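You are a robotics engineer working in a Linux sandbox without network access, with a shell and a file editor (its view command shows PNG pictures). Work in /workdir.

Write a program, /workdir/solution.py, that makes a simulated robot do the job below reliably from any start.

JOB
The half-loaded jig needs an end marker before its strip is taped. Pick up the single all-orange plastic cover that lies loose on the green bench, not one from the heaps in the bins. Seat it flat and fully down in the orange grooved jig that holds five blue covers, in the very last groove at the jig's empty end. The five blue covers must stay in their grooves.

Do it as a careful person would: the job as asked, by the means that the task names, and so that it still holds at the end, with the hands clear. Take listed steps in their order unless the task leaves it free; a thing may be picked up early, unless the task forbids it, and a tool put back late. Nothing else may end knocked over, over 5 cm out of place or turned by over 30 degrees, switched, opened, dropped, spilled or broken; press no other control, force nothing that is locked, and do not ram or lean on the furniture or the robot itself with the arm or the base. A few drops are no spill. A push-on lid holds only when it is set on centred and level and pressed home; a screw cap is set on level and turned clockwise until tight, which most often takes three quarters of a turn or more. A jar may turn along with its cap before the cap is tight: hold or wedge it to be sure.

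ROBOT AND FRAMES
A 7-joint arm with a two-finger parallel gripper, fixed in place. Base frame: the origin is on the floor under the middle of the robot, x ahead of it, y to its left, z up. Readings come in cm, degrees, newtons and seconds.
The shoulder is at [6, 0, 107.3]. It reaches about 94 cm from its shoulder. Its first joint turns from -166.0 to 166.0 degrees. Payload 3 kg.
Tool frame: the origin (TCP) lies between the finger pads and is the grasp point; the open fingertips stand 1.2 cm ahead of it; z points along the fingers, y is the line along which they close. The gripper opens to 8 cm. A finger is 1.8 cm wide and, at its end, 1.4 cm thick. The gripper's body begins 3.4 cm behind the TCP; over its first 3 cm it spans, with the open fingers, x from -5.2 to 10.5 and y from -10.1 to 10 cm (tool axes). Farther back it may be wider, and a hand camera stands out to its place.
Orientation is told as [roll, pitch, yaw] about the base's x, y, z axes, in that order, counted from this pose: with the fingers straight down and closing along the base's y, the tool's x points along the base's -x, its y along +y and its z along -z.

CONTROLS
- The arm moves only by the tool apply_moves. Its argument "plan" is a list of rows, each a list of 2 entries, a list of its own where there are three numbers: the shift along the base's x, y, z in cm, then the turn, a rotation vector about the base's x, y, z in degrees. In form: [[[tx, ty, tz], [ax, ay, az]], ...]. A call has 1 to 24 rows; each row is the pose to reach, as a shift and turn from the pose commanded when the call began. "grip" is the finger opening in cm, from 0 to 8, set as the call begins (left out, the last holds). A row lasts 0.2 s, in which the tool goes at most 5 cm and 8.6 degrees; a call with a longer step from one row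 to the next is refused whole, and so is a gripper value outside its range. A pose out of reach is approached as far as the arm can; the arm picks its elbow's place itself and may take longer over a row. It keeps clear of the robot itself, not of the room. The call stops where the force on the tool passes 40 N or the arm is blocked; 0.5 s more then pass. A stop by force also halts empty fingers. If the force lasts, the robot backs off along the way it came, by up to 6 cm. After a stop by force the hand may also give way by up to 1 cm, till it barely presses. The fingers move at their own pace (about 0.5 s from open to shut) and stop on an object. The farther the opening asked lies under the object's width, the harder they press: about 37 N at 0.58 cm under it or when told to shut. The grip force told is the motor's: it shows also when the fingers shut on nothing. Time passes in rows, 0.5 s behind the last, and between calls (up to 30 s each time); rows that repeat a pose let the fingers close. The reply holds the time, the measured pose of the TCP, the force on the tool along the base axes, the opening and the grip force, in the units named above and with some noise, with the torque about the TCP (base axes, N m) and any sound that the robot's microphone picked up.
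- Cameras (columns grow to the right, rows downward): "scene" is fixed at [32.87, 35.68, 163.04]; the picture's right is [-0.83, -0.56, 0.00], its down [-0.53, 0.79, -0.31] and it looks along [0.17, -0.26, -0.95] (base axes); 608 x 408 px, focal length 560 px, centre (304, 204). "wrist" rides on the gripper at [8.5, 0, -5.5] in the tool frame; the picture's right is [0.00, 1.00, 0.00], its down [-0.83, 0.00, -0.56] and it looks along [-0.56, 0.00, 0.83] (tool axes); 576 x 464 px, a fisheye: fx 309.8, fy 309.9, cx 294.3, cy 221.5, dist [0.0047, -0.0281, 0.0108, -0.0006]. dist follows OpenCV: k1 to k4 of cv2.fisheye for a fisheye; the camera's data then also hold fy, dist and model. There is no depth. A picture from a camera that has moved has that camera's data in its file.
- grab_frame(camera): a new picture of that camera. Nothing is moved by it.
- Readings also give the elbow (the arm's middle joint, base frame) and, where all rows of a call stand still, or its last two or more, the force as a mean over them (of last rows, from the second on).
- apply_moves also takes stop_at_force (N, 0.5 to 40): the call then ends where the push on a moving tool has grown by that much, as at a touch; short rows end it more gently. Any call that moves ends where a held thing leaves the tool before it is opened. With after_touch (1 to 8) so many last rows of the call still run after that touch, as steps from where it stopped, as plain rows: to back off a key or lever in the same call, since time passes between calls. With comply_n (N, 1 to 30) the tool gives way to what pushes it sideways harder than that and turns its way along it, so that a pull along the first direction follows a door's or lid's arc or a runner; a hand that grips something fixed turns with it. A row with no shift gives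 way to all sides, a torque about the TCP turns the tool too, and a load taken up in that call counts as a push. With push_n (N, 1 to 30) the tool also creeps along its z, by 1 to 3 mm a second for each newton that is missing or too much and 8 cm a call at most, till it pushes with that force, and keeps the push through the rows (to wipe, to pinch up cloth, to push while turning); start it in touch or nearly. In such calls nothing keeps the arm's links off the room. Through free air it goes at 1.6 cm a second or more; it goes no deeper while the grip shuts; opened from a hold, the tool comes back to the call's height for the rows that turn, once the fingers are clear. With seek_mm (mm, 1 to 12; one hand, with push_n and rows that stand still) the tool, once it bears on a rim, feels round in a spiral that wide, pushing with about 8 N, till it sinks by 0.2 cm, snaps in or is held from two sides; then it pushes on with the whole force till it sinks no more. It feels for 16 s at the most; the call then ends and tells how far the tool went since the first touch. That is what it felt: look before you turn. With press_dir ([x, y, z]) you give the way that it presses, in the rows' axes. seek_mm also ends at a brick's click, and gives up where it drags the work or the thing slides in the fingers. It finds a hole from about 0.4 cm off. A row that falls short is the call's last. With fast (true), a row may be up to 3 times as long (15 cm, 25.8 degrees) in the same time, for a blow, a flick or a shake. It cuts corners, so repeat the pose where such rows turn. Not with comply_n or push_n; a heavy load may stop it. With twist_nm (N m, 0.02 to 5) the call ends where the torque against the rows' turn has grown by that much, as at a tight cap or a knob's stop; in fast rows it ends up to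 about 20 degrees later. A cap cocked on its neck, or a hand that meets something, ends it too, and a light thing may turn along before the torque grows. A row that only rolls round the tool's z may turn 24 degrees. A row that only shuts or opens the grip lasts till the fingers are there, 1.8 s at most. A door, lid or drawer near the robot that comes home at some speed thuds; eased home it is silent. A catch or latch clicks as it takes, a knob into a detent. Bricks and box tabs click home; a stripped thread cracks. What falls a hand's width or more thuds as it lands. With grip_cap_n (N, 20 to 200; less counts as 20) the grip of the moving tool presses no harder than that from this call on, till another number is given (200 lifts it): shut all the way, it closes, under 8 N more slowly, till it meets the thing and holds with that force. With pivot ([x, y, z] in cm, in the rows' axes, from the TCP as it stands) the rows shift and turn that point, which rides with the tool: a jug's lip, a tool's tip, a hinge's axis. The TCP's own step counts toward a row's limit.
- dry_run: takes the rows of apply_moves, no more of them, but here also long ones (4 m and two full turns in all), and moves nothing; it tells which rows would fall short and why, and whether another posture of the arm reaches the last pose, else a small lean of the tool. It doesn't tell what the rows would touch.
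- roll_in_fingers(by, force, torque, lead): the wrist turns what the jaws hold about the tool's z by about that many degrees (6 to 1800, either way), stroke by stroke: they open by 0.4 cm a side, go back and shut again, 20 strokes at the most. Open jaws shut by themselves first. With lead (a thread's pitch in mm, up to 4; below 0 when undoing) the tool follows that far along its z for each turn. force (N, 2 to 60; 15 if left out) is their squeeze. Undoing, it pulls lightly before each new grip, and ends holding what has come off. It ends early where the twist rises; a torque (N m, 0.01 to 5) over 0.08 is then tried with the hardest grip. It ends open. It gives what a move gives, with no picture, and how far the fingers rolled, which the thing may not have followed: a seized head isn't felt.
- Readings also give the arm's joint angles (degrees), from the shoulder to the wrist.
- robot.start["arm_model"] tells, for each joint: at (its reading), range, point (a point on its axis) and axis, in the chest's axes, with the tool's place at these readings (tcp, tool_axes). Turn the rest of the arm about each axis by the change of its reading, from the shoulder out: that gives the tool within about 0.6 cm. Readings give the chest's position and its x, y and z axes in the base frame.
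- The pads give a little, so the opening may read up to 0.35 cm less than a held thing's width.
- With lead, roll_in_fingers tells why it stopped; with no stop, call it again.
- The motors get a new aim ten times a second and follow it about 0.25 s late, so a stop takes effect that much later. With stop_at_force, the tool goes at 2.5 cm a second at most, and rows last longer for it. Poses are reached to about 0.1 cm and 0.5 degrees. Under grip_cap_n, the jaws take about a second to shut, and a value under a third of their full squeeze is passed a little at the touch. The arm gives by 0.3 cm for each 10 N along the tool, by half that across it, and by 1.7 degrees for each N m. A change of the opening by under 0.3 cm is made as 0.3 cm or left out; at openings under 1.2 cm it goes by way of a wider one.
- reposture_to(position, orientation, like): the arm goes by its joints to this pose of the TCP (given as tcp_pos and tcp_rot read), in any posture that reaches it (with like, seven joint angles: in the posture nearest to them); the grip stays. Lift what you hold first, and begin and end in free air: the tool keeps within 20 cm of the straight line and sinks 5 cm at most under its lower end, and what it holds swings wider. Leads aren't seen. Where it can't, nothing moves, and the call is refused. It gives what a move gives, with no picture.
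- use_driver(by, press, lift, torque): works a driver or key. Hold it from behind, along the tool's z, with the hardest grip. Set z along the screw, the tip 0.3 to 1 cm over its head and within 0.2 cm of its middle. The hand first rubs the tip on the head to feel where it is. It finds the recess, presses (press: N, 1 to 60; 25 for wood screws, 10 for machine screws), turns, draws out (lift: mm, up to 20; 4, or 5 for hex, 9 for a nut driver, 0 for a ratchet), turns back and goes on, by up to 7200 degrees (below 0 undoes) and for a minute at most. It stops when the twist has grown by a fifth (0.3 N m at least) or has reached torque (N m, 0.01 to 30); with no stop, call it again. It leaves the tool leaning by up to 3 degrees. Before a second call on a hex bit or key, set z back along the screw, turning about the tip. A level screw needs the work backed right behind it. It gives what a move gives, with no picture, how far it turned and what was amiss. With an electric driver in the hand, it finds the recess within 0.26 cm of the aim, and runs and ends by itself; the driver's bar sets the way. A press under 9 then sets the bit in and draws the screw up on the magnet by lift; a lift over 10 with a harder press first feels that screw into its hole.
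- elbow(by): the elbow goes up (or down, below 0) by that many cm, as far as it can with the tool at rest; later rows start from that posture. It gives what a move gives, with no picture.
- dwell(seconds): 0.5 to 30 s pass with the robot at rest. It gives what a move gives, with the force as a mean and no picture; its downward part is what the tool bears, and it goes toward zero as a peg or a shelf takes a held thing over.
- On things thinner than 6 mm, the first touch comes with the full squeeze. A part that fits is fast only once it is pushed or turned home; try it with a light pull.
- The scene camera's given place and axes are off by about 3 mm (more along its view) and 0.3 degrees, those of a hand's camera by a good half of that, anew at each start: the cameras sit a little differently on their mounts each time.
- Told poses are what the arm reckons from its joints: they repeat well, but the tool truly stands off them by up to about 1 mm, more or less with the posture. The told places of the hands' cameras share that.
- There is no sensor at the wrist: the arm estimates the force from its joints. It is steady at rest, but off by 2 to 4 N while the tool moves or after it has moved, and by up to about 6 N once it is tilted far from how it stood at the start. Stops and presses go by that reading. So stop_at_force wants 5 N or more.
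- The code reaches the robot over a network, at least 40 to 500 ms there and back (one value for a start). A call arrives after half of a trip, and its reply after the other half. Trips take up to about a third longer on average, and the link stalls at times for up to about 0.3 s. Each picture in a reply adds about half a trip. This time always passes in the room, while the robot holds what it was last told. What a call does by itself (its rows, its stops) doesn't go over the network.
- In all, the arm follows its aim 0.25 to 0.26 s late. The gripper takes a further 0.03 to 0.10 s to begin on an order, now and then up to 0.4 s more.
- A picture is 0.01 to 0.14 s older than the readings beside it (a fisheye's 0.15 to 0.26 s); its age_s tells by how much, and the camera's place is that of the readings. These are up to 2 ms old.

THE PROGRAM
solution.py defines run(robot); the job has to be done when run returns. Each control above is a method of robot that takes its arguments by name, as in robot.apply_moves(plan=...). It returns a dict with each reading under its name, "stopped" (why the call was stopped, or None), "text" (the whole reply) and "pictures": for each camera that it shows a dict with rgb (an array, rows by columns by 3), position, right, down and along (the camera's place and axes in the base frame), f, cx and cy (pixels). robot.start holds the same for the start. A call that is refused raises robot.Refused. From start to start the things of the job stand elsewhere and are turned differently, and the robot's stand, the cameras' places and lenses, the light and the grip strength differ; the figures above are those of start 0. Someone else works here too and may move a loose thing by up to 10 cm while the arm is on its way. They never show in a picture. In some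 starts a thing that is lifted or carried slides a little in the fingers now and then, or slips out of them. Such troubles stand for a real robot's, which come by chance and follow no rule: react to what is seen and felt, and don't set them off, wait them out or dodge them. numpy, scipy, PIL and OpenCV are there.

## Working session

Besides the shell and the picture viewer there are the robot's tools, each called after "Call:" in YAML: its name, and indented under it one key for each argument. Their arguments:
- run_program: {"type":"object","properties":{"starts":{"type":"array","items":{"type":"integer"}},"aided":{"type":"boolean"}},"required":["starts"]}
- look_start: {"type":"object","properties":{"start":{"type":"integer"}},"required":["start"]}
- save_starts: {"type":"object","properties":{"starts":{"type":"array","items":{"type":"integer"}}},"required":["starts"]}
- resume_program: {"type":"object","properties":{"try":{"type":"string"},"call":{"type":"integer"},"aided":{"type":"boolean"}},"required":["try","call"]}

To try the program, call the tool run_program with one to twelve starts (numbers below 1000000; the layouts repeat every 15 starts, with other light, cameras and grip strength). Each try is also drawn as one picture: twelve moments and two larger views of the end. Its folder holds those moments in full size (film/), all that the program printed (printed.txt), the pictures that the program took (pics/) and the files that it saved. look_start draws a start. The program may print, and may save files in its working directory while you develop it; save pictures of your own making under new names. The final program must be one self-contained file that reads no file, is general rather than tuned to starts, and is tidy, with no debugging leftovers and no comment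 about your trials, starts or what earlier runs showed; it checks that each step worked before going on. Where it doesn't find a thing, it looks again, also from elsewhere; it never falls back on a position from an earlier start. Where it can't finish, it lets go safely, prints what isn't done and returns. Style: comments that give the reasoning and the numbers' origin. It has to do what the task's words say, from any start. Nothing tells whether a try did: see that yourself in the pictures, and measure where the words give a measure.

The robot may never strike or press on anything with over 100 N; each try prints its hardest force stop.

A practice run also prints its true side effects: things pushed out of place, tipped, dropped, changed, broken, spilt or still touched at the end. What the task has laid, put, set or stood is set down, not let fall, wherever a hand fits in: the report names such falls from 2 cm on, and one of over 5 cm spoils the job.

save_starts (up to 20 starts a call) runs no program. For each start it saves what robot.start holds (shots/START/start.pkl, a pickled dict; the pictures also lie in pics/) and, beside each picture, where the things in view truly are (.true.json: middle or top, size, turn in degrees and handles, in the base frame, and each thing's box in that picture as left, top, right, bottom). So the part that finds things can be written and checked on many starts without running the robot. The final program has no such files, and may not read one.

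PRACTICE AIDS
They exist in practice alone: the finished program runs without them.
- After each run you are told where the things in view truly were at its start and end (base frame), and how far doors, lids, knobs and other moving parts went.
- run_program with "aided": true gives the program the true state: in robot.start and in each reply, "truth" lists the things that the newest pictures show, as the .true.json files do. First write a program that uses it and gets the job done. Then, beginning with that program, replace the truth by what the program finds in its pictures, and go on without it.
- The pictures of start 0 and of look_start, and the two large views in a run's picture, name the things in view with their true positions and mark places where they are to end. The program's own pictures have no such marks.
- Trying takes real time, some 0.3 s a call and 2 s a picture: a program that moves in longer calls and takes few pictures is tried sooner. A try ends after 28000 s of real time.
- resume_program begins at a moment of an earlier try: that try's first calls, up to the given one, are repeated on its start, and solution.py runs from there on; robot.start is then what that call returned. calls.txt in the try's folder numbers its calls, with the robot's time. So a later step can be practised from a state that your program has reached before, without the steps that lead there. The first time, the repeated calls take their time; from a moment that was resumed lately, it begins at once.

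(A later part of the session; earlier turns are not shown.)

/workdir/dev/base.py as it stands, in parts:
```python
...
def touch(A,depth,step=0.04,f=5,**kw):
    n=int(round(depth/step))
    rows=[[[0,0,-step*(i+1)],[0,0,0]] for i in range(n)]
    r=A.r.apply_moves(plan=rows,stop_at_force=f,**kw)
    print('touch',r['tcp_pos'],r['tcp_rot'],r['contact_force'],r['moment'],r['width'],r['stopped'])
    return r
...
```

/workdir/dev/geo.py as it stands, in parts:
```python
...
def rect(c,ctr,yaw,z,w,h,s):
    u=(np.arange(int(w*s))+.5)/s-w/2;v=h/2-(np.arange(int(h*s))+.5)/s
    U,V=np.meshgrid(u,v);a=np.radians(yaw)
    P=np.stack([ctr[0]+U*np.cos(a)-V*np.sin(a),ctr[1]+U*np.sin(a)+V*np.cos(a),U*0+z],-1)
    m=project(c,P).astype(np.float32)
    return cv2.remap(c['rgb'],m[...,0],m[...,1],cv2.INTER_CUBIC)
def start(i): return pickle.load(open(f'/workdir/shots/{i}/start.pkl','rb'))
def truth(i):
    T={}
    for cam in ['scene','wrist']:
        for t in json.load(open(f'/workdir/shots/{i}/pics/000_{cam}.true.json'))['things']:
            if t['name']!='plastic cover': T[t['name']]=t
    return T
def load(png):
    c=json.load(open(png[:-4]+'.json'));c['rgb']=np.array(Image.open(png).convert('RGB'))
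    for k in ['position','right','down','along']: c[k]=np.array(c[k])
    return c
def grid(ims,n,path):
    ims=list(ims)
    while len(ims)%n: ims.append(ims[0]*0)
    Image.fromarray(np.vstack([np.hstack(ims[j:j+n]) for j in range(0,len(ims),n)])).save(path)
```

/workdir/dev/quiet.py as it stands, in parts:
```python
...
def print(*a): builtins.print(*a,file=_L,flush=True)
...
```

```bash
cd /workdir; for d in $(ls -d runs/* | tail -6); do echo $d; grep -E "==|TRUTH|left the|touch" $d/log.txt | cut -c1-110; done
```

```text
runs/005_start0
   TRUTH a0 [([64.4, 15.5, 76.2], 19.0, 0, [76.0, 76.5])] [([47.5, 34.7, 77.3], 10.0)]
   TRUTH a1 [([64.4, 15.5, 76.2], 19.0, 0, [76.0, 76.5])] [([47.5, 34.7, 77.3], 10.0)]
   TRUTH a2 [([64.4, 15.5, 76.2], 19.0, 0, [76.0, 76.5])] [([47.5, 34.7, 77.3], 10.0)]
touch [64.41, 15.5, 77.23] [0.0, -0.1, 18.8] [0.1, 0.6, -0.5] [-0.07, -0.27, 0.05] 2.54 stopped in row 18: the
   TRUTH b [([64.4, 15.5, 76.3], 19.0, 8, [76.0, 76.7])] [([47.5, 34.7, 77.3], 10.0)]
   TRUTH c [([64.4, 15.5, 79.8], 19.0, 8, [79.5, 80.2])] [([47.5, 34.7, 77.3], 10.0)]
   TRUTH d [([47.5, 34.7, 79.8], 10.0, 8, [79.5, 80.2])] [([47.5, 34.7, 77.3], 10.0)]
   TRUTH e [([47.5, 34.7, 78.5], 10.0, 8, [78.2, 78.9])] [([47.5, 34.7, 77.3], 10.0)]
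touch [47.53, 34.72, 78.84] [0.1, 0.1, 10.2] [-1.7, 0.7, 0.4] [-0.07, -0.47, -0.01] 1.17 stopped in row 23: th
   TRUTH f [([47.5, 34.7, 77.8], 10.0, 8, [77.5, 78.2])] [([47.5, 34.7, 77.3], 10.0)]
   TRUTH g [([47.5, 34.7, 77.6], 11.0, 0, [77.3, 77.8])] [([47.5, 34.7, 77.3], 10.0)]
   TRUTH h [([47.5, 34.7, 77.6], 11.0, 0, [77.3, 77.8])] [([47.5, 34.7, 77.3], 10.0)]
   TRUTH i [([47.5, 34.7, 77.6], 11.0, 0, [77.3, 77.8])] [([47.5, 34.7, 77.3], 10.0)]
runs/005_start1
   TRUTH a0 [([41.1, 65.8, 76.2], 140.0, 0, [76.0, 76.5])] [([19.1, 68.1, 77.3], 55.0)]
   TRUTH a1 [([41.1, 65.8, 76.2], 140.0, 0, [76.0, 76.5])] [([19.1, 68.1, 77.3], 55.0)]
   TRUTH a2 [([35.3, 70.9, 76.2], 140.0, 0, [76.0, 76.5])] [([19.1, 68.1, 77.3], 55.0)]
touch [41.06, 65.79, 77.2] [0.0, -0.1, 139.8] [1.6, 0.6, 0.9] [-0.02, 0.15, 0.12] 2.62 stopped in row 21: the 
   TRUTH b [([35.3, 70.9, 76.2], 140.0, 0, [76.0, 76.5])] [([19.1, 68.1, 77.3], 55.0)]
   TRUTH c [([35.3, 70.9, 76.2], 140.0, 0, [76.0, 76.5])] [([19.1, 68.1, 77.3], 55.0)]
   TRUTH d [([35.3, 70.9, 76.2], 140.0, 0, [76.0, 76.5])] [([19.1, 68.1, 77.3], 55.0)]
   TRUTH e [([35.3, 70.9, 76.2], 140.0, 0, [76.0, 76.5])] [([19.1, 68.1, 77.3], 55.0)]
touch [19.1, 68.12, 78.83] [0.2, 0.0, 55.5] [0.8, -0.4, 0.6] [-0.1, 0.16, 0.07] 0.0 stopped in row 22: the for
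   TRUTH f [([35.3, 70.9, 76.2], 140.0, 0, [76.0, 76.5])] [([19.1, 68.1, 77.3], 55.0)]
   TRUTH g [([35.3, 70.9, 76.2], 140.0, 0, [76.0, 76.5])] [([19.1, 68.1, 77.3], 56.0)]
   TRUTH h [([35.3, 70.9, 76.2], 140.0, 0, [76.0, 76.5])] [([19.1, 68.1, 77.3], 56.0)]
   TRUTH i [([35.3, 70.9, 76.2], 140.0, 0, [76.0, 76.5])] [([19.1, 68.1, 77.3], 56.0)]
runs/005_start2
   TRUTH a0 [([39.7, 57.2, 76.2], -79.0, 0, [76.0, 76.5])] [([14.1, 58.1, 77.3], 55.0)]
   TRUTH a1 [([39.7, 57.2, 76.2], -79.0, 0, [76.0, 76.5])] [([14.1, 58.1, 77.3], 55.0)]
   TRUTH a2 [([39.7, 57.2, 76.2], -79.0, 0, [76.0, 76.5])] [([14.1, 58.1, 77.3], 55.0)]
touch [39.7, 57.22, 77.23] [0.0, 0.0, 101.1] [-0.9, -0.8, 1.7] [-0.03, -0.04, 0.09] 2.65 stopped in row 18: th
   TRUTH b [([39.7, 57.2, 76.3], -79.0, 7, [76.0, 76.7])] [([14.1, 58.1, 77.3], 55.0)]
   TRUTH c [([39.7, 57.1, 79.8], -79.0, 7, [79.5, 80.1])] [([14.1, 58.1, 77.3], 55.0)]
   TRUTH d [([14.1, 58.1, 79.8], -125.0, 7, [79.5, 80.1])] [([14.1, 58.1, 77.3], 55.0)]
   TRUTH e [([14.1, 58.1, 78.6], -125.0, 7, [78.2, 78.9])] [([14.1, 58.1, 77.3], 55.0)]
touch [14.12, 58.15, 78.82] [0.0, -0.1, 55.3] [-1.2, 0.3, 0.9] [0.11, -0.27, -0.03] 1.17 stopped in row 24: th
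   TRUTH f [([14.1, 58.1, 77.8], -125.0, 7, [77.5, 78.2])] [([14.1, 58.1, 77.3], 55.0)]
   TRUTH g [([14.0, 58.1, 77.6], -125.0, 0, [77.3, 77.8])] [([14.1, 58.1, 77.3], 55.0)]
   TRUTH h [([14.0, 58.1, 77.6], -125.0, 0, [77.3, 77.8])] [([14.1, 58.1, 77.3], 55.0)]
   TRUTH i [([14.0, 58.1, 77.6], -125.0, 0, [77.3, 77.8])] [([14.1, 58.1, 77.3], 55.0)]
runs/005_start3
   TRUTH a0 [([28.3, 61.0, 76.2], -160.0, 0, [76.0, 76.5])] [([9.1, 63.1, 77.3], 55.0)]
   TRUTH a1 [([28.3, 61.0, 76.2], -160.0, 0, [76.0, 76.5])] [([9.1, 63.1, 77.3], 55.0)]
   TRUTH a2 [([28.3, 61.0, 76.2], -160.0, 0, [76.0, 76.5])] [([9.1, 63.1, 77.3], 55.0)]
touch [28.29, 61.02, 77.19] [0.0, -0.1, 19.8] [-0.2, -0.8, 0.8] [-0.02, 0.12, 0.02] 2.62 stopped in row 18: th
   TRUTH b [([28.3, 61.0, 76.3], -160.0, 7, [76.0, 76.7])] [([9.1, 63.1, 77.3], 55.0)]
   TRUTH c [([28.3, 61.0, 79.8], -160.0, 7, [79.5, 80.2])] [([9.1, 63.1, 77.3], 55.0)]
   TRUTH d [([9.1, 63.2, 79.8], -125.0, 7, [79.5, 80.2])] [([9.1, 63.1, 77.3], 55.0)]
   TRUTH e [([9.1, 63.2, 78.5], -125.0, 7, [78.1, 78.8])] [([9.1, 63.1, 77.3], 55.0)]
touch [9.15, 63.18, 78.8] [0.0, 0.1, 55.0] [-1.6, 0.4, 2.4] [-0.15, -0.16, 0.03] 1.19 stopped in row 23: the f
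   TRUTH f [([9.1, 63.2, 77.8], -125.0, 7, [77.5, 78.2])] [([9.1, 63.1, 77.3], 55.0)]
   TRUTH g [([9.1, 63.2, 77.6], -124.0, 0, [77.3, 77.8])] [([9.1, 63.1, 77.3], 55.0)]
   TRUTH h [([9.1, 63.2, 77.6], -124.0, 0, [77.3, 77.8])] [([9.1, 63.1, 77.3], 55.0)]
   TRUTH i [([9.1, 63.2, 77.6], -124.0, 0, [77.3, 77.8])] [([9.1, 63.1, 77.3], 55.0)]
runs/005_start4
   TRUTH a0 [([67.2, 19.5, 76.2], 143.0, 0, [76.0, 76.5])] [([54.6, 34.7, 77.3], 11.0)]
   TRUTH a1 [([67.2, 19.5, 76.2], 143.0, 0, [76.0, 76.5])] [([54.6, 34.7, 77.3], 11.0)]
   TRUTH a2 [([67.2, 19.5, 76.2], 143.0, 0, [76.0, 76.5])] [([54.6, 34.7, 77.3], 11.0)]
touch [67.23, 19.48, 77.18] [0.0, 0.1, 143.1] [0.0, -0.8, 1.9] [0.03, 0.0, 0.06] 2.6 stopped in row 18: the fo
   TRUTH b [([67.2, 19.6, 76.3], 143.0, 8, [76.0, 76.7])] [([54.6, 34.7, 77.3], 11.0)]
   TRUTH c [([67.1, 19.5, 79.8], 143.0, 8, [79.5, 80.2])] [([54.6, 34.7, 77.3], 11.0)]
   TRUTH d [([54.7, 34.8, 79.9], 12.0, 8, [79.5, 80.2])] [([54.6, 34.7, 77.3], 11.0)]
   TRUTH e [([54.7, 34.8, 78.5], 12.0, 8, [78.2, 78.9])] [([54.6, 34.7, 77.3], 11.0)]
touch [54.63, 34.73, 78.8] [0.1, 0.1, 11.0] [0.8, -1.6, 2.0] [-0.12, 0.21, -0.19] 1.18 stopped in row 24: the 
   TRUTH f [([54.7, 34.8, 77.8], 11.0, 8, [77.5, 78.2])] [([54.6, 34.7, 77.3], 11.0)]
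   TRUTH g [([54.7, 34.7, 77.6], 11.0, 0, [77.3, 77.8])] [([54.6, 34.7, 77.3], 11.0)]
   TRUTH h [([54.7, 34.7, 77.6], 11.0, 0, [77.3, 77.8])] [([54.6, 34.7, 77.3], 11.0)]
   TRUTH i [([54.7, 34.7, 77.6], 11.0, 0, [77.3, 77.8])] [([54.6, 34.7, 77.3], 11.0)]
runs/005_start7
   TRUTH a0 [([28.4, 60.5, 76.2], 106.0, 0, [76.0, 76.5])] [([9.1, 63.1, 77.3], 55.0)]
   TRUTH a1 [([28.4, 60.5, 76.2], 106.0, 0, [76.0, 76.5])] [([9.1, 63.1, 77.3], 55.0)]
   TRUTH a2 [([28.4, 60.5, 76.2], 106.0, 0, [76.0, 76.5])] [([9.1, 63.1, 77.3], 55.0)]
touch [28.43, 60.47, 77.31] [0.0, 0.2, 106.0] [-1.7, -0.4, 2.3] [0.22, -0.2, 0.03] 2.57 stopped in row 16: the
   TRUTH b [([28.5, 60.5, 76.4], 106.0, 11, [76.0, 76.8])] [([9.1, 63.1, 77.3], 55.0)]
   TRUTH c [([28.4, 60.5, 79.9], 106.0, 11, [79.5, 80.3])] [([9.1, 63.1, 77.3], 55.0)]
   TRUTH d [([9.3, 63.1, 79.7], 56.0, 11, [79.3, 80.1])] [([9.1, 63.1, 77.3], 55.0)]
   TRUTH e [([9.3, 63.1, 78.5], 56.0, 11, [78.1, 78.9])] [([9.1, 63.1, 77.3], 55.0)]
touch [9.16, 63.11, 78.87] [0.0, -0.1, 55.4] [0.5, -0.5, 2.2] [0.28, -0.18, 0.02] 1.17 stopped in row 21: the 
   TRUTH f [([9.3, 63.2, 77.9], 55.0, 12, [77.5, 78.3])] [([9.1, 63.1, 77.3], 55.0)]
   TRUTH g [([9.2, 63.3, 77.6], 55.0, 0, [77.3, 77.8])] [([9.1, 63.1, 77.3], 56.0)]
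   TRUTH h [([9.2, 63.3, 77.6], 55.0, 0, [77.3, 77.8])] [([9.1, 63.1, 77.3], 56.0)]
   TRUTH i [([9.2, 63.3, 77.6], 55.0, 0, [77.3, 77.8])] [([9.1, 63.1, 77.3], 56.0)]
```

```bash
cd /workdir/dev; cat > r5.py <<'E'
from geo import *
ims=[]
for s in [0,2,3,7]:
  for n in ['d','e','g','h','i']:
    c=pickle.load(open(f'../runs/005_start{s}/{n}.pkl','rb'))['pictures']['wrist']
    ims.append(c['rgb'][110:400,140:400])
grid(ims,5,'o.png')
E
python3 r5.py
```

```text
(no output)
```

View /workdir/dev/o.png

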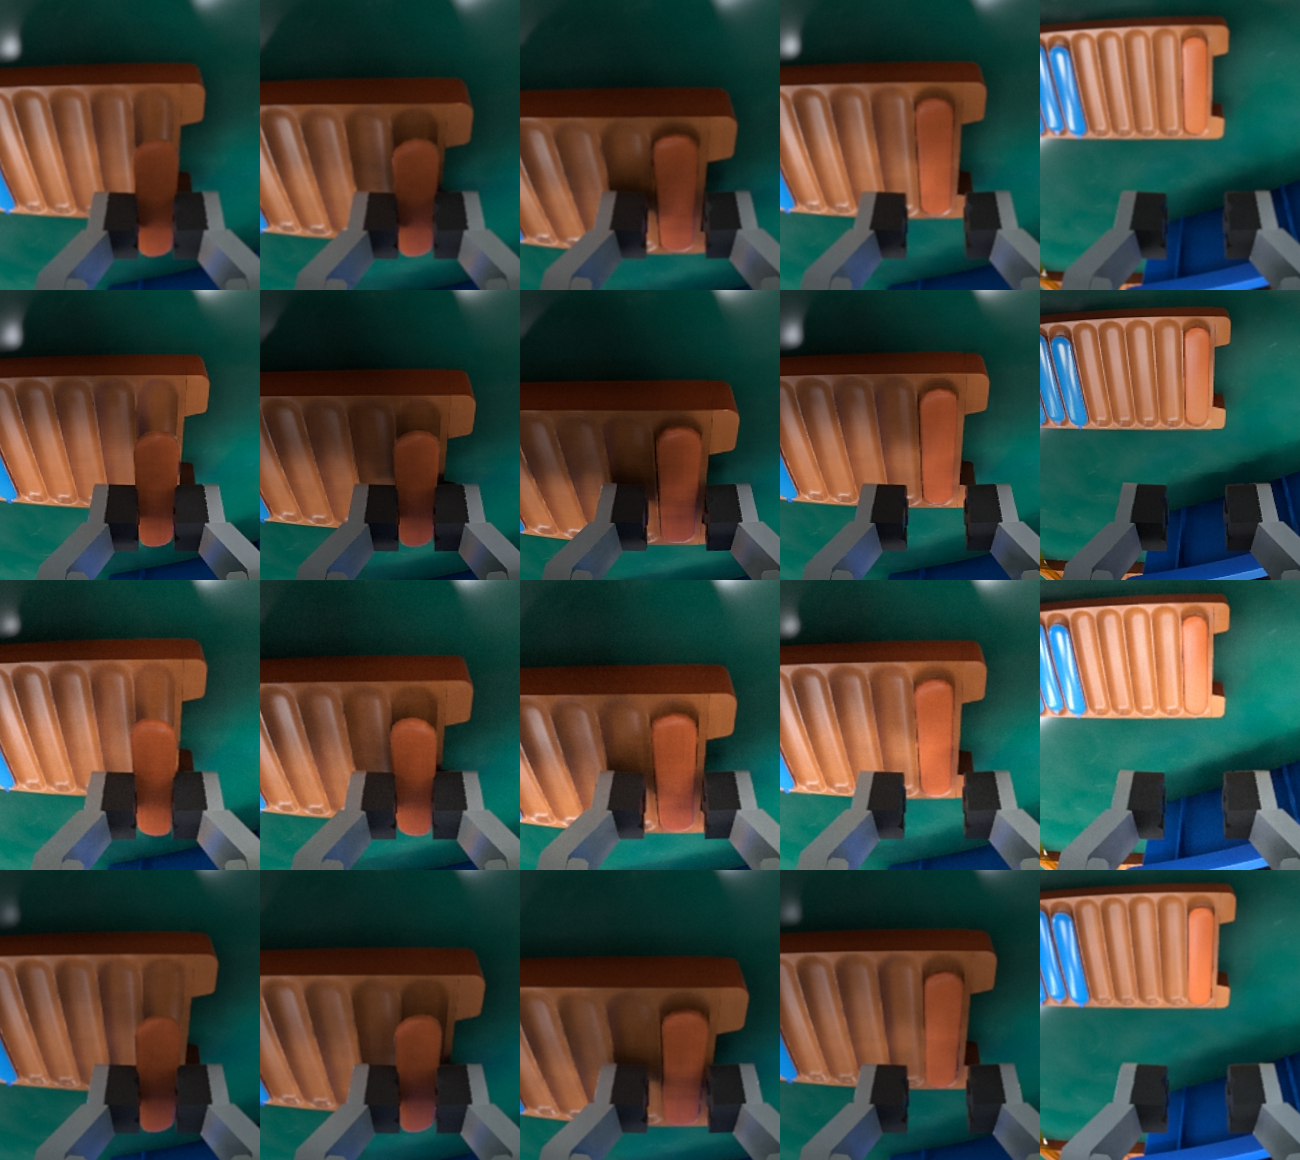

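```bash
cd /workdir/dev; cat > r6.py <<'E'
from geo import *
ims=[]
for s in [0,2,3,7]:
  for n in ['d','e','g','h','i']:
    c=pickle.load(open(f'../runs/005_start{s}/{n}.pkl','rb'))['pictures']['wrist']
    f=cv2.GaussianBlur(c['rgb'].astype(np.float32),(0,0),1.0)[110:400,140:400]
    R,G,B=f[...,0],f[...,1],f[...,2]
    h=(G-B)/np.maximum(R-B,1)
    im=cv2.applyColorMap(np.clip((h-0.1)/0.5*255,0,255).astype(np.uint8),cv2.COLORMAP_TURBO)[...,::-1].copy()
    im[(R-G)<10]=0
    ims.append(im)
grid(ims,5,'o.png')
E
python3 r6.py
```

```text
(no output)
```

View /workdir/dev/o.png

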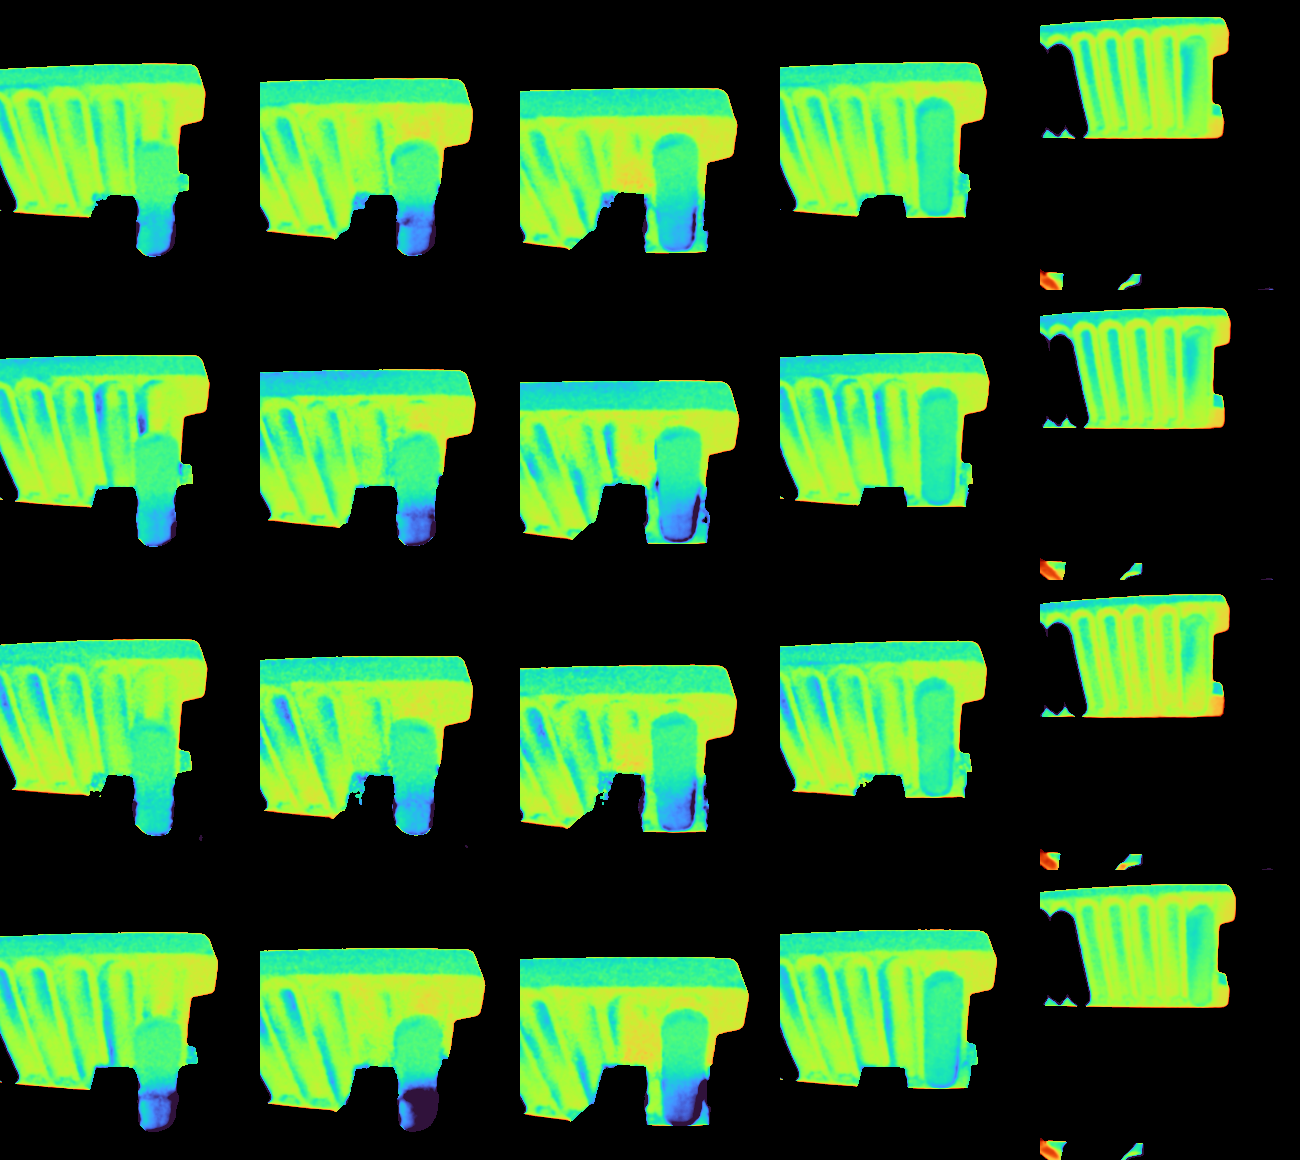

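```bash
cd /workdir/dev; cat > r6.py <<'E'
from geo import *
ims=[]
for s in [0,3,7]:
  for n in ['d','g','h','i']:
    c=pickle.load(open(f'../runs/005_start{s}/{n}.pkl','rb'))['pictures']['wrist']
    f=cv2.GaussianBlur((c['rgb'].astype(np.float32)/255)**2.2,(0,0),1.0)[110:400,140:400]
    R,G,B=f[...,0],f[...,1],f[...,2]
    h=(G-B)/np.maximum(R-B,1e-4)
    im=cv2.applyColorMap(np.clip((h-0.0)/0.35*255,0,255).astype(np.uint8),cv2.COLORMAP_TURBO)[...,::-1].copy()
    im[(R<1.3*G)]=0
    ims.append(im)
grid(ims,4,'o.png')
# bin rim: rectify on several heights, overlay two views
import itertools
ims=[]
for z in [84,86,88]:
    v=[]
    for i in [0,4,7,13,9,8]:
        T=truth(i);g=T['tenth groove of jig 2']
        im=rect(start(i)['pictures']['scene'],g['top'],g['yaw']-55.4,z,44,44,10).astype(float)
        v.append(((im[...,2]>im[...,0]+70)&(im[...,2]>im[...,1]+40)&(im[...,2]>150)).astype(float))
    m=(np.mean(v,0)*255).astype(np.uint8); m=np.dstack([m]*3).copy()
    for k in range(0,440,50): cv2.line(m,(k+20,0),(k+20,440),(0,90,0));cv2.line(m,(0,k+20),(440,k+20),(0,90,0))
    cv2.circle(m,(220,220),3,(255,0,0),-1); ims.append(m[:300])
grid(ims,3,'o1.png')
E
python3 r6.py
```

```text
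(no output)
```

View /workdir/dev/o.png

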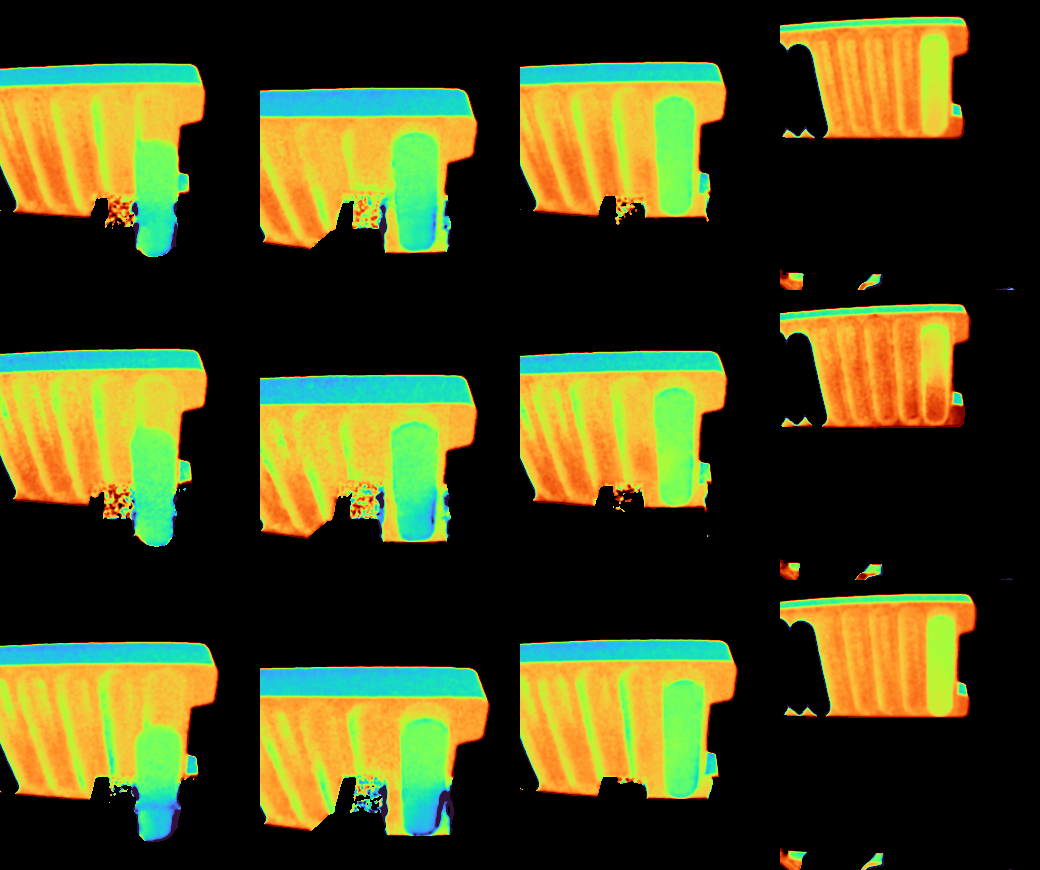

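View /workdir/dev/o1.png

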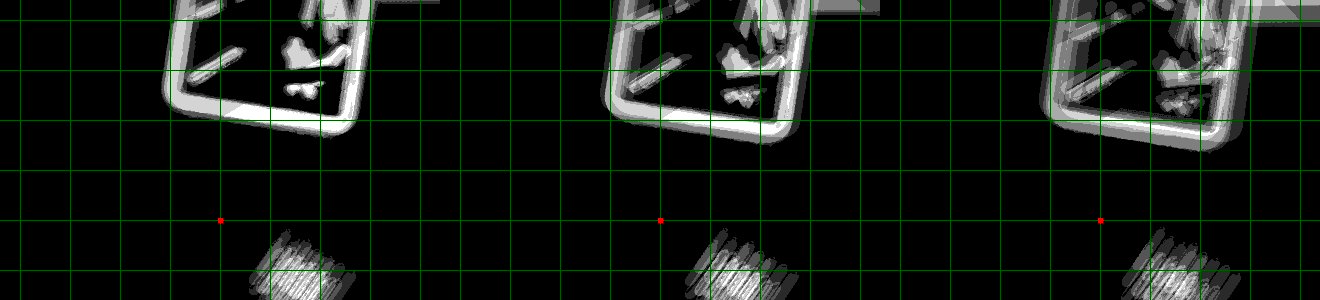

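```bash
cd /workdir; mkdir -p src; cat > src/10_head.py <<'E'
"""Seat the loose orange cover in the last groove of the half-loaded jig.

The jig and the cover are found by colour and size in top views made from the
camera pictures. The cover is pinched across its width and carried low. Over the
jig, cover and groove are measured in one and the same wrist picture, so that the
camera's mounting error cancels. Every height that matters is felt by a light touch.

Units: cm, degrees, newtons. A yaw is a turn about the base's z.
"""
from dataclasses import dataclass
from functools import cached_property

import cv2
import numpy as np
from scipy.optimize import least_squares
from scipy.spatial.transform import Rotation

# The parts and the workplace, as measured.
BENCH_Z = 76.0          # nominal; refined from the jig's apparent size and by touch
COVER_L, COVER_W, COVER_H = 6.2, 1.3, 0.5
COVER_RIM = 0.38        # flat on top and boat-shaped below: widest this far above its keel
JIG_L, JIG_W, JIG_H = 16.8, 7.2, 1.6
NOTCH_X, NOTCH_W = 7.62, 3.9   # each end is cut back to here, between two ears
GROOVE_L, GROOVE_DEPTH, PITCH = 6.9, 0.3, 1.48
GROOVES = (np.arange(10) - 4.5) * PITCH   # along the jig, from the blue end to the empty one
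BIN_H = 8.0

# The hand, from its data sheet.
TIP = 1.2               # the fingertips stand this far ahead of the TCP
FINGER_W, FINGER_T = 1.8, 1.4
BODY_BACK = 3.4         # the gripper's body begins this far behind the TCP
CAMERA_BACK = 8.5       # the wrist camera's distance from the fingers' axis
SHOULDER = np.array([6.0, 0.0])


E
cat > src/20_vision.py <<'E'
# ---------------------------------------------------------------- geometry

def heading(yaw):
    return np.array([np.cos(np.radians(yaw)), np.sin(np.radians(yaw))])


def wrap(angle, period=360.0):
    return (angle + period / 2) % period - period / 2


def lattice(x0, x1, y0, y1, step):
    """Points that fill a rectangle, its border included."""
    xs = np.linspace(x0, x1, max(2, round((x1 - x0) / step) + 1))
    ys = np.linspace(y0, y1, max(2, round((y1 - y0) / step) + 1))
    return np.stack(np.meshgrid(xs, ys), -1).reshape(-1, 2)


@dataclass
class Pose:
    """A thing's middle, the height of its outline, and where its long axis points.

    The jig's axis points to its empty end. A slope above 0 lifts the end that the
    axis points to.
    """
    x: float
    y: float
    z: float
    yaw: float
    slope: float = 0.0

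    @property
    def xy(self):
        return np.array([self.x, self.y])

    def world(self, local):
        """Base-frame points for points (along, across) in the thing's own plane."""
        local = np.asarray(local, float)
        along, across = local[..., :1], local[..., 1:]
        rise = np.radians(self.slope)
        xy = self.xy + along * np.cos(rise) * heading(self.yaw) + across * heading(self.yaw + 90)
        return np.concatenate([xy, self.z + along * np.sin(rise)], -1)

    def local(self, points):
        offset = np.asarray(points, float)[..., :2] - self.xy
        return np.stack([offset @ heading(self.yaw), offset @ heading(self.yaw + 90)], -1)


def box_distance(pose, length, width, points):
    """Distance of points from a rectangle, below 0 inside it."""
    out = np.abs(pose.local(points)) - [length / 2, width / 2]
    return np.linalg.norm(np.maximum(out, 0), axis=-1) + np.minimum(out.max(-1), 0)


def jig_outline():
    """Points and outward normals on the straight edges of the jig's top face."""
    rows = []
    for side in (-1, 1):
        rows += [(x, side * JIG_W / 2, 0, side) for x in np.linspace(-7.8, 7.8, 40)]
        rows += [(side * NOTCH_X, y, side, 0) for y in np.linspace(-1.6, 1.6, 14)]
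        for ear in (-1, 1):
            rows += [(side * JIG_L / 2, ear * y, side, 0) for y in np.linspace(2.4, 3.1, 5)]
    return np.array(rows, float)


def cover_outline():
    """Points and outward normals on the cover's rim: two straights, two half circles."""
    radius, straight = COVER_W / 2, (COVER_L - COVER_W) / 2
    rows = []
    for side in (-1, 1):
        rows += [(x, side * radius, 0, side) for x in np.linspace(-straight, straight, 25)]
        for angle in np.linspace(-70, 70, 15):
            nx, ny = heading(angle)
            rows.append((side * (straight + radius * nx), radius * ny, side * nx, ny))
    return np.array(rows, float)


JIG_OUTLINE, COVER_OUTLINE = jig_outline(), cover_outline()


# ---------------------------------------------------------------- pictures

class View:
    """One picture: its camera model and its colour classes."""

    def __init__(self, picture):
        self.cam = picture
        self.position = np.array(picture["position"], float)
        self.axes = np.array([picture["right"], picture["down"], picture["along"]], float)
        self.rgb = np.asarray(picture["rgb"], np.float32)[..., :3]
        self.r, self.g, self.b = cv2.split(cv2.GaussianBlur(self.rgb, (0, 0), 0.7))

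    def project(self, points):
        x, y, z = np.moveaxis((np.asarray(points, float) - self.position) @ self.axes.T, -1, 0)
        radius = np.hypot(x, y) + 1e-9
        if self.cam.get("model") == "fisheye":
            angle = np.arctan2(radius, z)
            bend = sum(k * angle ** (2 * i + 2) for i, k in enumerate(self.cam["dist"]))
            scale = np.where(angle < 1.4, angle * (1 + bend), 9.0) / radius
        else:
            scale = 1 / np.maximum(z, 1e-3)
        return np.stack([self.cam["cx"] + self.cam["f"] * scale * x,
                         self.cam["cy"] + self.cam.get("fy", self.cam["f"]) * scale * y], -1)

    def sample(self, image, points):
        """An image's values at a 2-D array of base-frame points; 0 outside the picture."""
        pixels = self.project(points).astype(np.float32)
        return cv2.remap(image.astype(np.float32), pixels[..., 0], pixels[..., 1], cv2.INTER_LINEAR)

    # The classes are ratios between channels, so that exposure does not matter. Their
    # limits leave room for a colour cast of some 15 %.
    @cached_property
    def orange(self):
        r, g, b = self.r, self.g, self.b
        return (r - b > 0.2 * r + 8) & (r - g > 0.1 * r + 4) & (g - b > -0.1 * r) & (g - b < 0.7 * (r - b))

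    @cached_property
    def blue(self):
        return (self.b - self.r > 0.25 * self.b + 10) & (self.b > 1.05 * self.g)

    @cached_property
    def green(self):
        return (self.g - self.r > 0.15 * self.g + 3) & (self.g >= 0.97 * self.b)

    @cached_property
    def warmth(self):
        """High on lit orange, lower on the jig's shaded walls, lowest on bench and glare."""
        return self.r - 0.5 * (self.g + self.b)

    @cached_property
    def hue(self):
        """0 for red, 1 for yellow. Taken in linear light, where white sheen cancels."""
        r, g, b = cv2.split(cv2.GaussianBlur((self.rgb / 255) ** 2.2, (0, 0), 1.0))
        return (g - b) / np.maximum(r - b, 1e-4)


class TopView:
    """A square, level patch of the world as a View shows it."""

    def __init__(self, view, centre, z, half, cell):
        self.view, self.cell, self.z = view, cell, z
        self.corner = np.asarray(centre, float)[:2] - half
        ticks = np.arange(0, 2 * half + cell / 2, cell)
        self.xy = self.corner + np.stack(np.meshgrid(ticks, ticks), -1)
        points = np.dstack([self.xy, np.full(self.xy.shape[:2], z)])
        self.pixels = view.project(points).astype(np.float32)

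    def warp(self, image):
        return cv2.remap(image.astype(np.float32), self.pixels, None, cv2.INTER_LINEAR)

    def mask(self, image):
        return self.warp(image) > 0.5

    def at(self, image, points):
        """Values of a top-view image at base-frame points."""
        index = np.rint((points[..., :2] - self.corner) / self.cell).astype(int)
        index = np.clip(index, 0, len(image) - 1)
        return image[index[..., 1], index[..., 0]]

    def disc(self, radius):
        size = 2 * round(radius / self.cell) + 1
        return cv2.getStructuringElement(cv2.MORPH_ELLIPSE, (size, size))

    def grown(self, mask, radius):
        return cv2.dilate(mask.astype(np.uint8), self.disc(radius)) > 0

    def closed(self, mask, radius):
        return cv2.morphologyEx(mask.astype(np.uint8), cv2.MORPH_CLOSE, self.disc(radius)) > 0

    def blobs(self, mask, least, most):
        """The connected parts of a mask with an area (cm2) between these limits."""
        count, labels, stats, _ = cv2.connectedComponentsWithStats(mask.astype(np.uint8))
        areas = stats[:, cv2.CC_STAT_AREA] * self.cell ** 2
        return [labels == i for i in range(1, count) if least <= areas[i] <= most]


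def fit_outline(view, image, outline, pose, freedom, reaches):
    """Lay an outline on the edges where `image` falls from inside to outside.

    `freedom` is the prior spread of x, y, z, yaw and slope; `reaches` are the search
    distances of the rounds. Gives the pose and which outline points met an edge.
    """
    first = np.array([pose.x, pose.y, pose.z, pose.yaw, pose.slope])
    freedom = np.array(freedom, float)
    points, normals = outline[:, :2], outline[:, 2:]
    shift = np.zeros(5)
    met = np.zeros(len(points), bool)
    for reach in reaches:
        steps = np.linspace(-reach, reach, 41)
        rays = pose.world(points[:, None] + steps[:, None] * normals[:, None])
        fall = -np.gradient(view.sample(image, rays), axis=1)
        fall = cv2.GaussianBlur(fall, (9, 1), 1.5)
        pixels = view.project(rays)
        peak = fall.argmax(1)
        strength = fall.max(1)
        in_picture = ((pixels > 2) & (pixels < np.array(image.shape[::-1]) - 3)).all((1, 2))
        clear = strength > 0.2 * np.percentile(strength, 80) + 1e-6
        use = np.flatnonzero(in_picture & clear & (peak > 0) & (peak < len(steps) - 1))
        if len(use) < 12:
            return pose, np.zeros(len(points), bool)
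        # A parabola through the peak puts the edge between the samples.
        left, top, right = (fall[use, peak[use] + k] for k in (-1, 0, 1))
        between = 0.5 * (left - right) / np.minimum(left - 2 * top + right, -1e-9)
        offset = steps[peak[use]] + between * (steps[1] - steps[0])
        edges = view.project(pose.world(points[use] + offset[:, None] * normals[use]))
        along_edge = normals[use, ::-1] * [0.01, -0.01]
        tangent = view.project(pose.world(points[use] + along_edge)) - view.project(pose.world(points[use]))
        across = tangent[:, ::-1] * [1, -1] / np.linalg.norm(tangent, axis=1, keepdims=True)

        def misses(scaled):
            model = view.project(Pose(*(first + scaled * freedom)).world(points[use]))
            return ((model - edges) * across).sum(1)

        def residuals(scaled):
            miss = misses(scaled)   # Cauchy-damped from a pixel on, so strays count little
            return np.concatenate([np.sign(miss) * np.sqrt(np.log1p(miss ** 2)), scaled])

        shift = least_squares(residuals, shift, diff_step=None, method="lm", max_nfev=120).x
        pose = Pose(*(first + shift * freedom))
        met[:] = False
        met[use] = np.abs(misses(shift)) < 1.5
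    return pose, met


def find_jig(view, centre, bench, half=45.0):
    """The jig with blue covers in one half and bare grooves in the other, or None."""
    top = TopView(view, centre, bench + JIG_H, half, 0.2)
    orange, blue = top.mask(view.orange), top.mask(view.blue)
    blue = top.closed(blue, 0.5)   # bridges the ribs and the glints on the film
    solid = top.closed(orange | blue, 0.3)
    blue_part, bare_part = lattice(-7.0, -0.5, -2.5, 2.5, 0.7), lattice(0.6, 7.2, -3.0, 3.0, 0.7)
    around = JIG_OUTLINE[::3, :2] + 1.6 * JIG_OUTLINE[::3, 2:]
    best, best_score = None, 0.72
    for blob in top.blobs(blue, 22, 60):   # five covers side by side fill 7.2 x 6.2 cm
        for yaw in np.arange(0, 360, 3.0):
            middle = top.xy[blob].mean(0) - GROOVES[2] * heading(yaw)
            pose = Pose(*middle, top.z, yaw)
            score = (top.at(blue, pose.world(blue_part)).mean()
                     * top.at(orange, pose.world(bare_part)).mean()
                     * (1 - 0.7 * top.at(solid, pose.world(around)).mean()))
            if score > best_score:
                best, best_score = pose, score
    return best and refine_jig(view, best, (1.0, 0.6, 0.3))


def refine_jig(view, guess, reaches, height_freedom=0.2):
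    """The jig fitted to the edges of its top face, or None if it is not at the guess."""
    jig, met = fit_outline(view, view.warmth, JIG_OUTLINE, guess,
                           (1, 1, height_freedom, 5, 1e-3), reaches)
    nx, ny = JIG_OUTLINE[met, 2:].T
    # Both long sides and the empty end must be seen, for they fix the last groove.
    if min((ny > 0).sum(), (ny < 0).sum()) < 8 or (nx > 0).sum() < 6:
        return None
    return jig


def groove(jig, index=-1):
    """The pose of a cover that lies fully down in that groove."""
    x, y, z = jig.world([GROOVES[index], 0.0])
    return Pose(x, y, z - GROOVE_DEPTH + COVER_RIM, jig.yaw - 90)


def jig_shadow(top, jig):
    """The part of a top view that the jig hides or fills, its side walls included."""
    eye = top.view.position
    corners = jig.world(np.array([[-1, -1], [-1, 1], [1, 1], [1, -1]]) * [JIG_L / 2 + 0.12, JIG_W / 2 + 0.12])
    corners = np.vstack([corners, corners - [0, 0, JIG_H]])
    seen = eye + (corners - eye) * ((top.z - eye[2]) / (corners[:, 2:] - eye[2]))
    hull = cv2.convexHull(np.rint((seen[:, :2] - top.corner) / top.cell).astype(np.int32))
    return cv2.fillConvexPoly(np.zeros(top.xy.shape[:2], np.uint8), hull, 1) > 0


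def find_cover_on_bench(view, centre, bench, half=45.0):
    """A lone orange bar of the cover's size with bench around it, or None.

    The covers in the bins fail this: they have no green around them.
    """
    top = TopView(view, centre, bench + COVER_RIM, half, 0.15)
    orange, blue, green = top.mask(view.orange), top.mask(view.blue), top.mask(view.green)
    best, best_misfit = None, 1.0
    for blob in top.blobs(top.closed(orange, 0.15), 4.0, 13.0):   # its outline holds 7.7 cm2
        points = top.xy[blob]
        spread, axes = np.linalg.eigh(np.cov(points.T))
        width, length = np.sqrt(spread * 12) * [1.02, 1.04]   # a bar's sides, for rounded ends
        ring = top.grown(blob, 2.5) & ~top.grown(blob, 0.5)
        # Glare may whiten much of the bench round it, hence only a fifth need be green.
        if green[ring].mean() < 0.2 or (orange | blue)[ring].mean() > 0.35:
            continue
        misfit = np.hypot((length - COVER_L) / 1.1, (width - COVER_W) / 0.65)
        if misfit < best_misfit:
            yaw = np.degrees(np.arctan2(axes[1, 1], axes[0, 1]))
            best, best_misfit = Pose(*points.mean(0), top.z, yaw), misfit
    return best


def find_bins(view, centre, bench):
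    """Convex outlines of the large blue things, taken at the height of a bin's rim."""
    top = TopView(view, centre, bench + BIN_H, 45.0, 0.3)
    # The bins' blue has less green in it than the covers' film.
    deep = view.blue & (view.g - view.r < 0.55 * (view.b - view.r))
    hulls = [cv2.convexHull(top.xy[blob].astype(np.float32)) for blob in top.blobs(top.mask(deep), 25, np.inf)]
    return [hull for hull in hulls if cv2.contourArea(hull) > 90]


E
cd dev; cat > lib.py <<'E'
import glob
exec(''.join(open(f).read() for f in sorted(glob.glob('/workdir/src/*.py'))))
import geo,pickle,json,time
E
cat > t1.py <<'E'
from lib import *
import os
for i in sorted(int(d) for d in os.listdir('../shots')):
    s=geo.start(i);T=geo.truth(i);g=T['tenth groove of jig 2'];c=T['filmless cover']
    out=f'{i:3d} '
    sv=View(s['pictures']['scene']); ctr=sv.position+sv.axes[2]*(76-sv.position[2])/sv.axes[2][2]
    for cam in ['scene','wrist']:
        t0=time.time()
        v=View(s['pictures'][cam])
        j=find_jig(v,ctr,76.0);k=find_cover_on_bench(v,ctr,76.0)
        out+=cam+' jig '+('None'.ljust(22) if j is None else '%5.2f %5.2f %5.2f %4.1f'%(*(groove(j).xy-g['top'][:2]),j.z-77.6,wrap(groove(j).yaw-g['yaw'])))
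        out+=' cov '+('None'.ljust(16) if k is None else '%5.2f %5.2f %4.1f'%(*(k.xy-c['centre'][:2]),wrap(k.yaw-c['yaw'],180)))+' %.1fs | '%(time.time()-t0)
    print(out,len(find_bins(sv,ctr,76.)))
E
python3 t1.py
```

```text
  0 scene jig -0.27  0.48  0.59  0.8 cov -0.15  0.58  0.5 0.3s | wrist jig -0.36 -0.52  0.58  0.9 cov -0.15 -0.03 -0.2 0.2s |  1
  1 scene jig -0.06  0.26  0.62  0.6 cov -0.13  0.09  0.9 0.2s | wrist jig -0.16  0.14  0.13  0.9 cov -0.38  0.22  1.6 0.2s |  0
  2 scene jig -0.00 -0.40  0.33  0.3 cov -0.11 -0.52  0.3 0.1s | wrist jig -0.14  0.08  0.12  0.3 cov -0.15 -0.07  0.1 0.1s |  1
  3 scene jig -0.70 -0.32  0.49  0.7 cov -0.69 -0.28 -0.0 0.2s | wrist jig -0.66 -0.87  0.32  4.0 cov -0.34 -0.15  0.9 0.2s |  1
  4 scene jig -0.14  0.17  0.47  0.6 cov  0.19  0.30  0.0 0.2s | wrist jig -0.12 -0.15  0.30 -0.1 cov  0.01  0.05  1.2 0.2s |  1
  5 scene jig  0.29 -0.77  0.28  0.5 cov  0.27 -0.68 -0.0 0.2s | wrist jig None                   cov None             0.2s |  2
  6 scene jig  0.08 -0.29  0.40  0.5 cov  0.05 -0.10 -0.4 0.2s | wrist jig None                   cov  0.08 -0.76 -0.5 0.2s |  2
  7 scene jig -0.49 -0.13  0.33  0.6 cov -0.51 -0.12  0.8 0.2s | wrist jig None                   cov -0.39  0.48  0.4 0.2s |  1
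  8 scene jig None                   cov -0.27 -0.03 -0.3 0.1s | wrist jig None                   cov -0.03  0.02 -0.3 0.1s |  1
  9 scene jig  0.06 -0.02  0.65  0.5 cov -0.13 -0.03 -0.6 0.2s | wrist jig -0.38 -0.17  0.73  0.9 cov  0.08  0.01 -0.1 0.2s |  1
 10 scene jig -0.55 -0.20  0.43  0.8 cov -0.64 -0.14  0.4 0.1s | wrist jig None                   cov 23.61 -0.04 82.9 0.2s |  1
 11 scene jig  0.07 -0.41  0.63  0.7 cov -0.11 -0.58 -0.6 0.2s | wrist jig -0.70 -0.09  0.48  1.0 cov -0.37  0.03  1.1 0.2s |  1
 12 scene jig  0.19 -0.09  0.87  0.9 cov  0.04  0.03 -0.0 0.1s | wrist jig -0.24 -0.28  0.71  0.4 cov -0.05  0.09 -0.9 0.1s |  1
 13 scene jig -0.13  0.16  0.23  0.8 cov -0.22  0.21  0.3 0.1s | wrist jig -0.11 -0.09  0.41  0.8 cov  0.06  0.13 -0.3 0.2s |  0
 14 scene jig None                   cov -0.05 -0.05  0.9 0.1s | wrist jig -0.33 -0.20  0.22  0.7 cov -0.78 -0.33  4.5 0.2s |  1
 15 scene jig  0.63  0.07  0.31 -0.3 cov  0.48  0.06 -0.6 0.1s | wrist jig None                   cov None             0.1s |  1
 16 scene jig None                   cov None             0.1s | wrist jig None                   cov None             0.2s |  0
 17 scene jig  0.54  0.32  0.31  0.7 cov  0.47  0.29  1.1 0.2s | wrist jig None                   cov  0.09  0.01  0.0 0.2s |  1
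 18 scene jig  0.00 -0.24  0.70  0.8 cov  0.15 -0.25  0.1 0.1s | wrist jig None                   cov  0.02 -0.18  0.1 0.2s |  0
 19 scene jig -0.02 -0.37  0.44 -0.9 cov -0.03 -0.33 -0.1 0.2s | wrist jig -0.02 -0.66  0.42 -0.3 cov  0.11 -0.13  0.2 0.2s |  1
```

```bash
cd /workdir/dev; cat >> lib.py <<'E'
def overlay(v,poses,scale=1,crop=None):
    im=v.rgb.astype(np.uint8).copy()
    if scale!=1: im=cv2.resize(im,None,fx=scale,fy=scale,interpolation=cv2.INTER_CUBIC)
    for p,o in poses:
        if p is None: continue
        for u in (v.project(p.world(o[:,:2]))+.5)*scale-.5:
            cv2.circle(im,(int(round(u[0])),int(round(u[1]))),1 if scale>1 else 0,(255,255,0),-1)
    if crop is not None:
        x,y,w,h=[int(k*scale) for k in crop]
        im=np.pad(im,((h,h),(w,w),(0,0)))[y+h-h//2:y+h-h//2+h,x+w-w//2:x+w-w//2+w]
    return im
def classes(v):
    im=np.zeros(v.rgb.shape,np.uint8)+60
    im[v.green]=(0,150,0);im[v.orange]=(255,140,0);im[v.blue]=(0,100,255);return im
E
cat > t2.py <<'E'
from lib import *
ims=[]
for i,cam in [(8,'scene'),(16,'scene'),(10,'wrist')]:
    v=View(geo.start(i)['pictures'][cam]); ims+= [v.rgb.astype(np.uint8)[:408,:576],classes(v)[:408,:576]]
geo.grid(ims,2,'o.png')
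ims=[]
for i,cam in [(0,'wrist'),(3,'wrist'),(9,'wrist'),(12,'scene')]:
    v=View(geo.start(i)['pictures'][cam]); g=geo.truth(i)['tenth groove of jig 2']
    j=find_jig(v,g['top'],76.);u=v.project(j.world([0,0]))
    ims.append(overlay(v,[(j,JIG_OUTLINE)],3,(u[0],u[1],170,150)))
geo.grid(ims,2,'o1.png')
E
python3 t2.py
```

```text
(no output)
```

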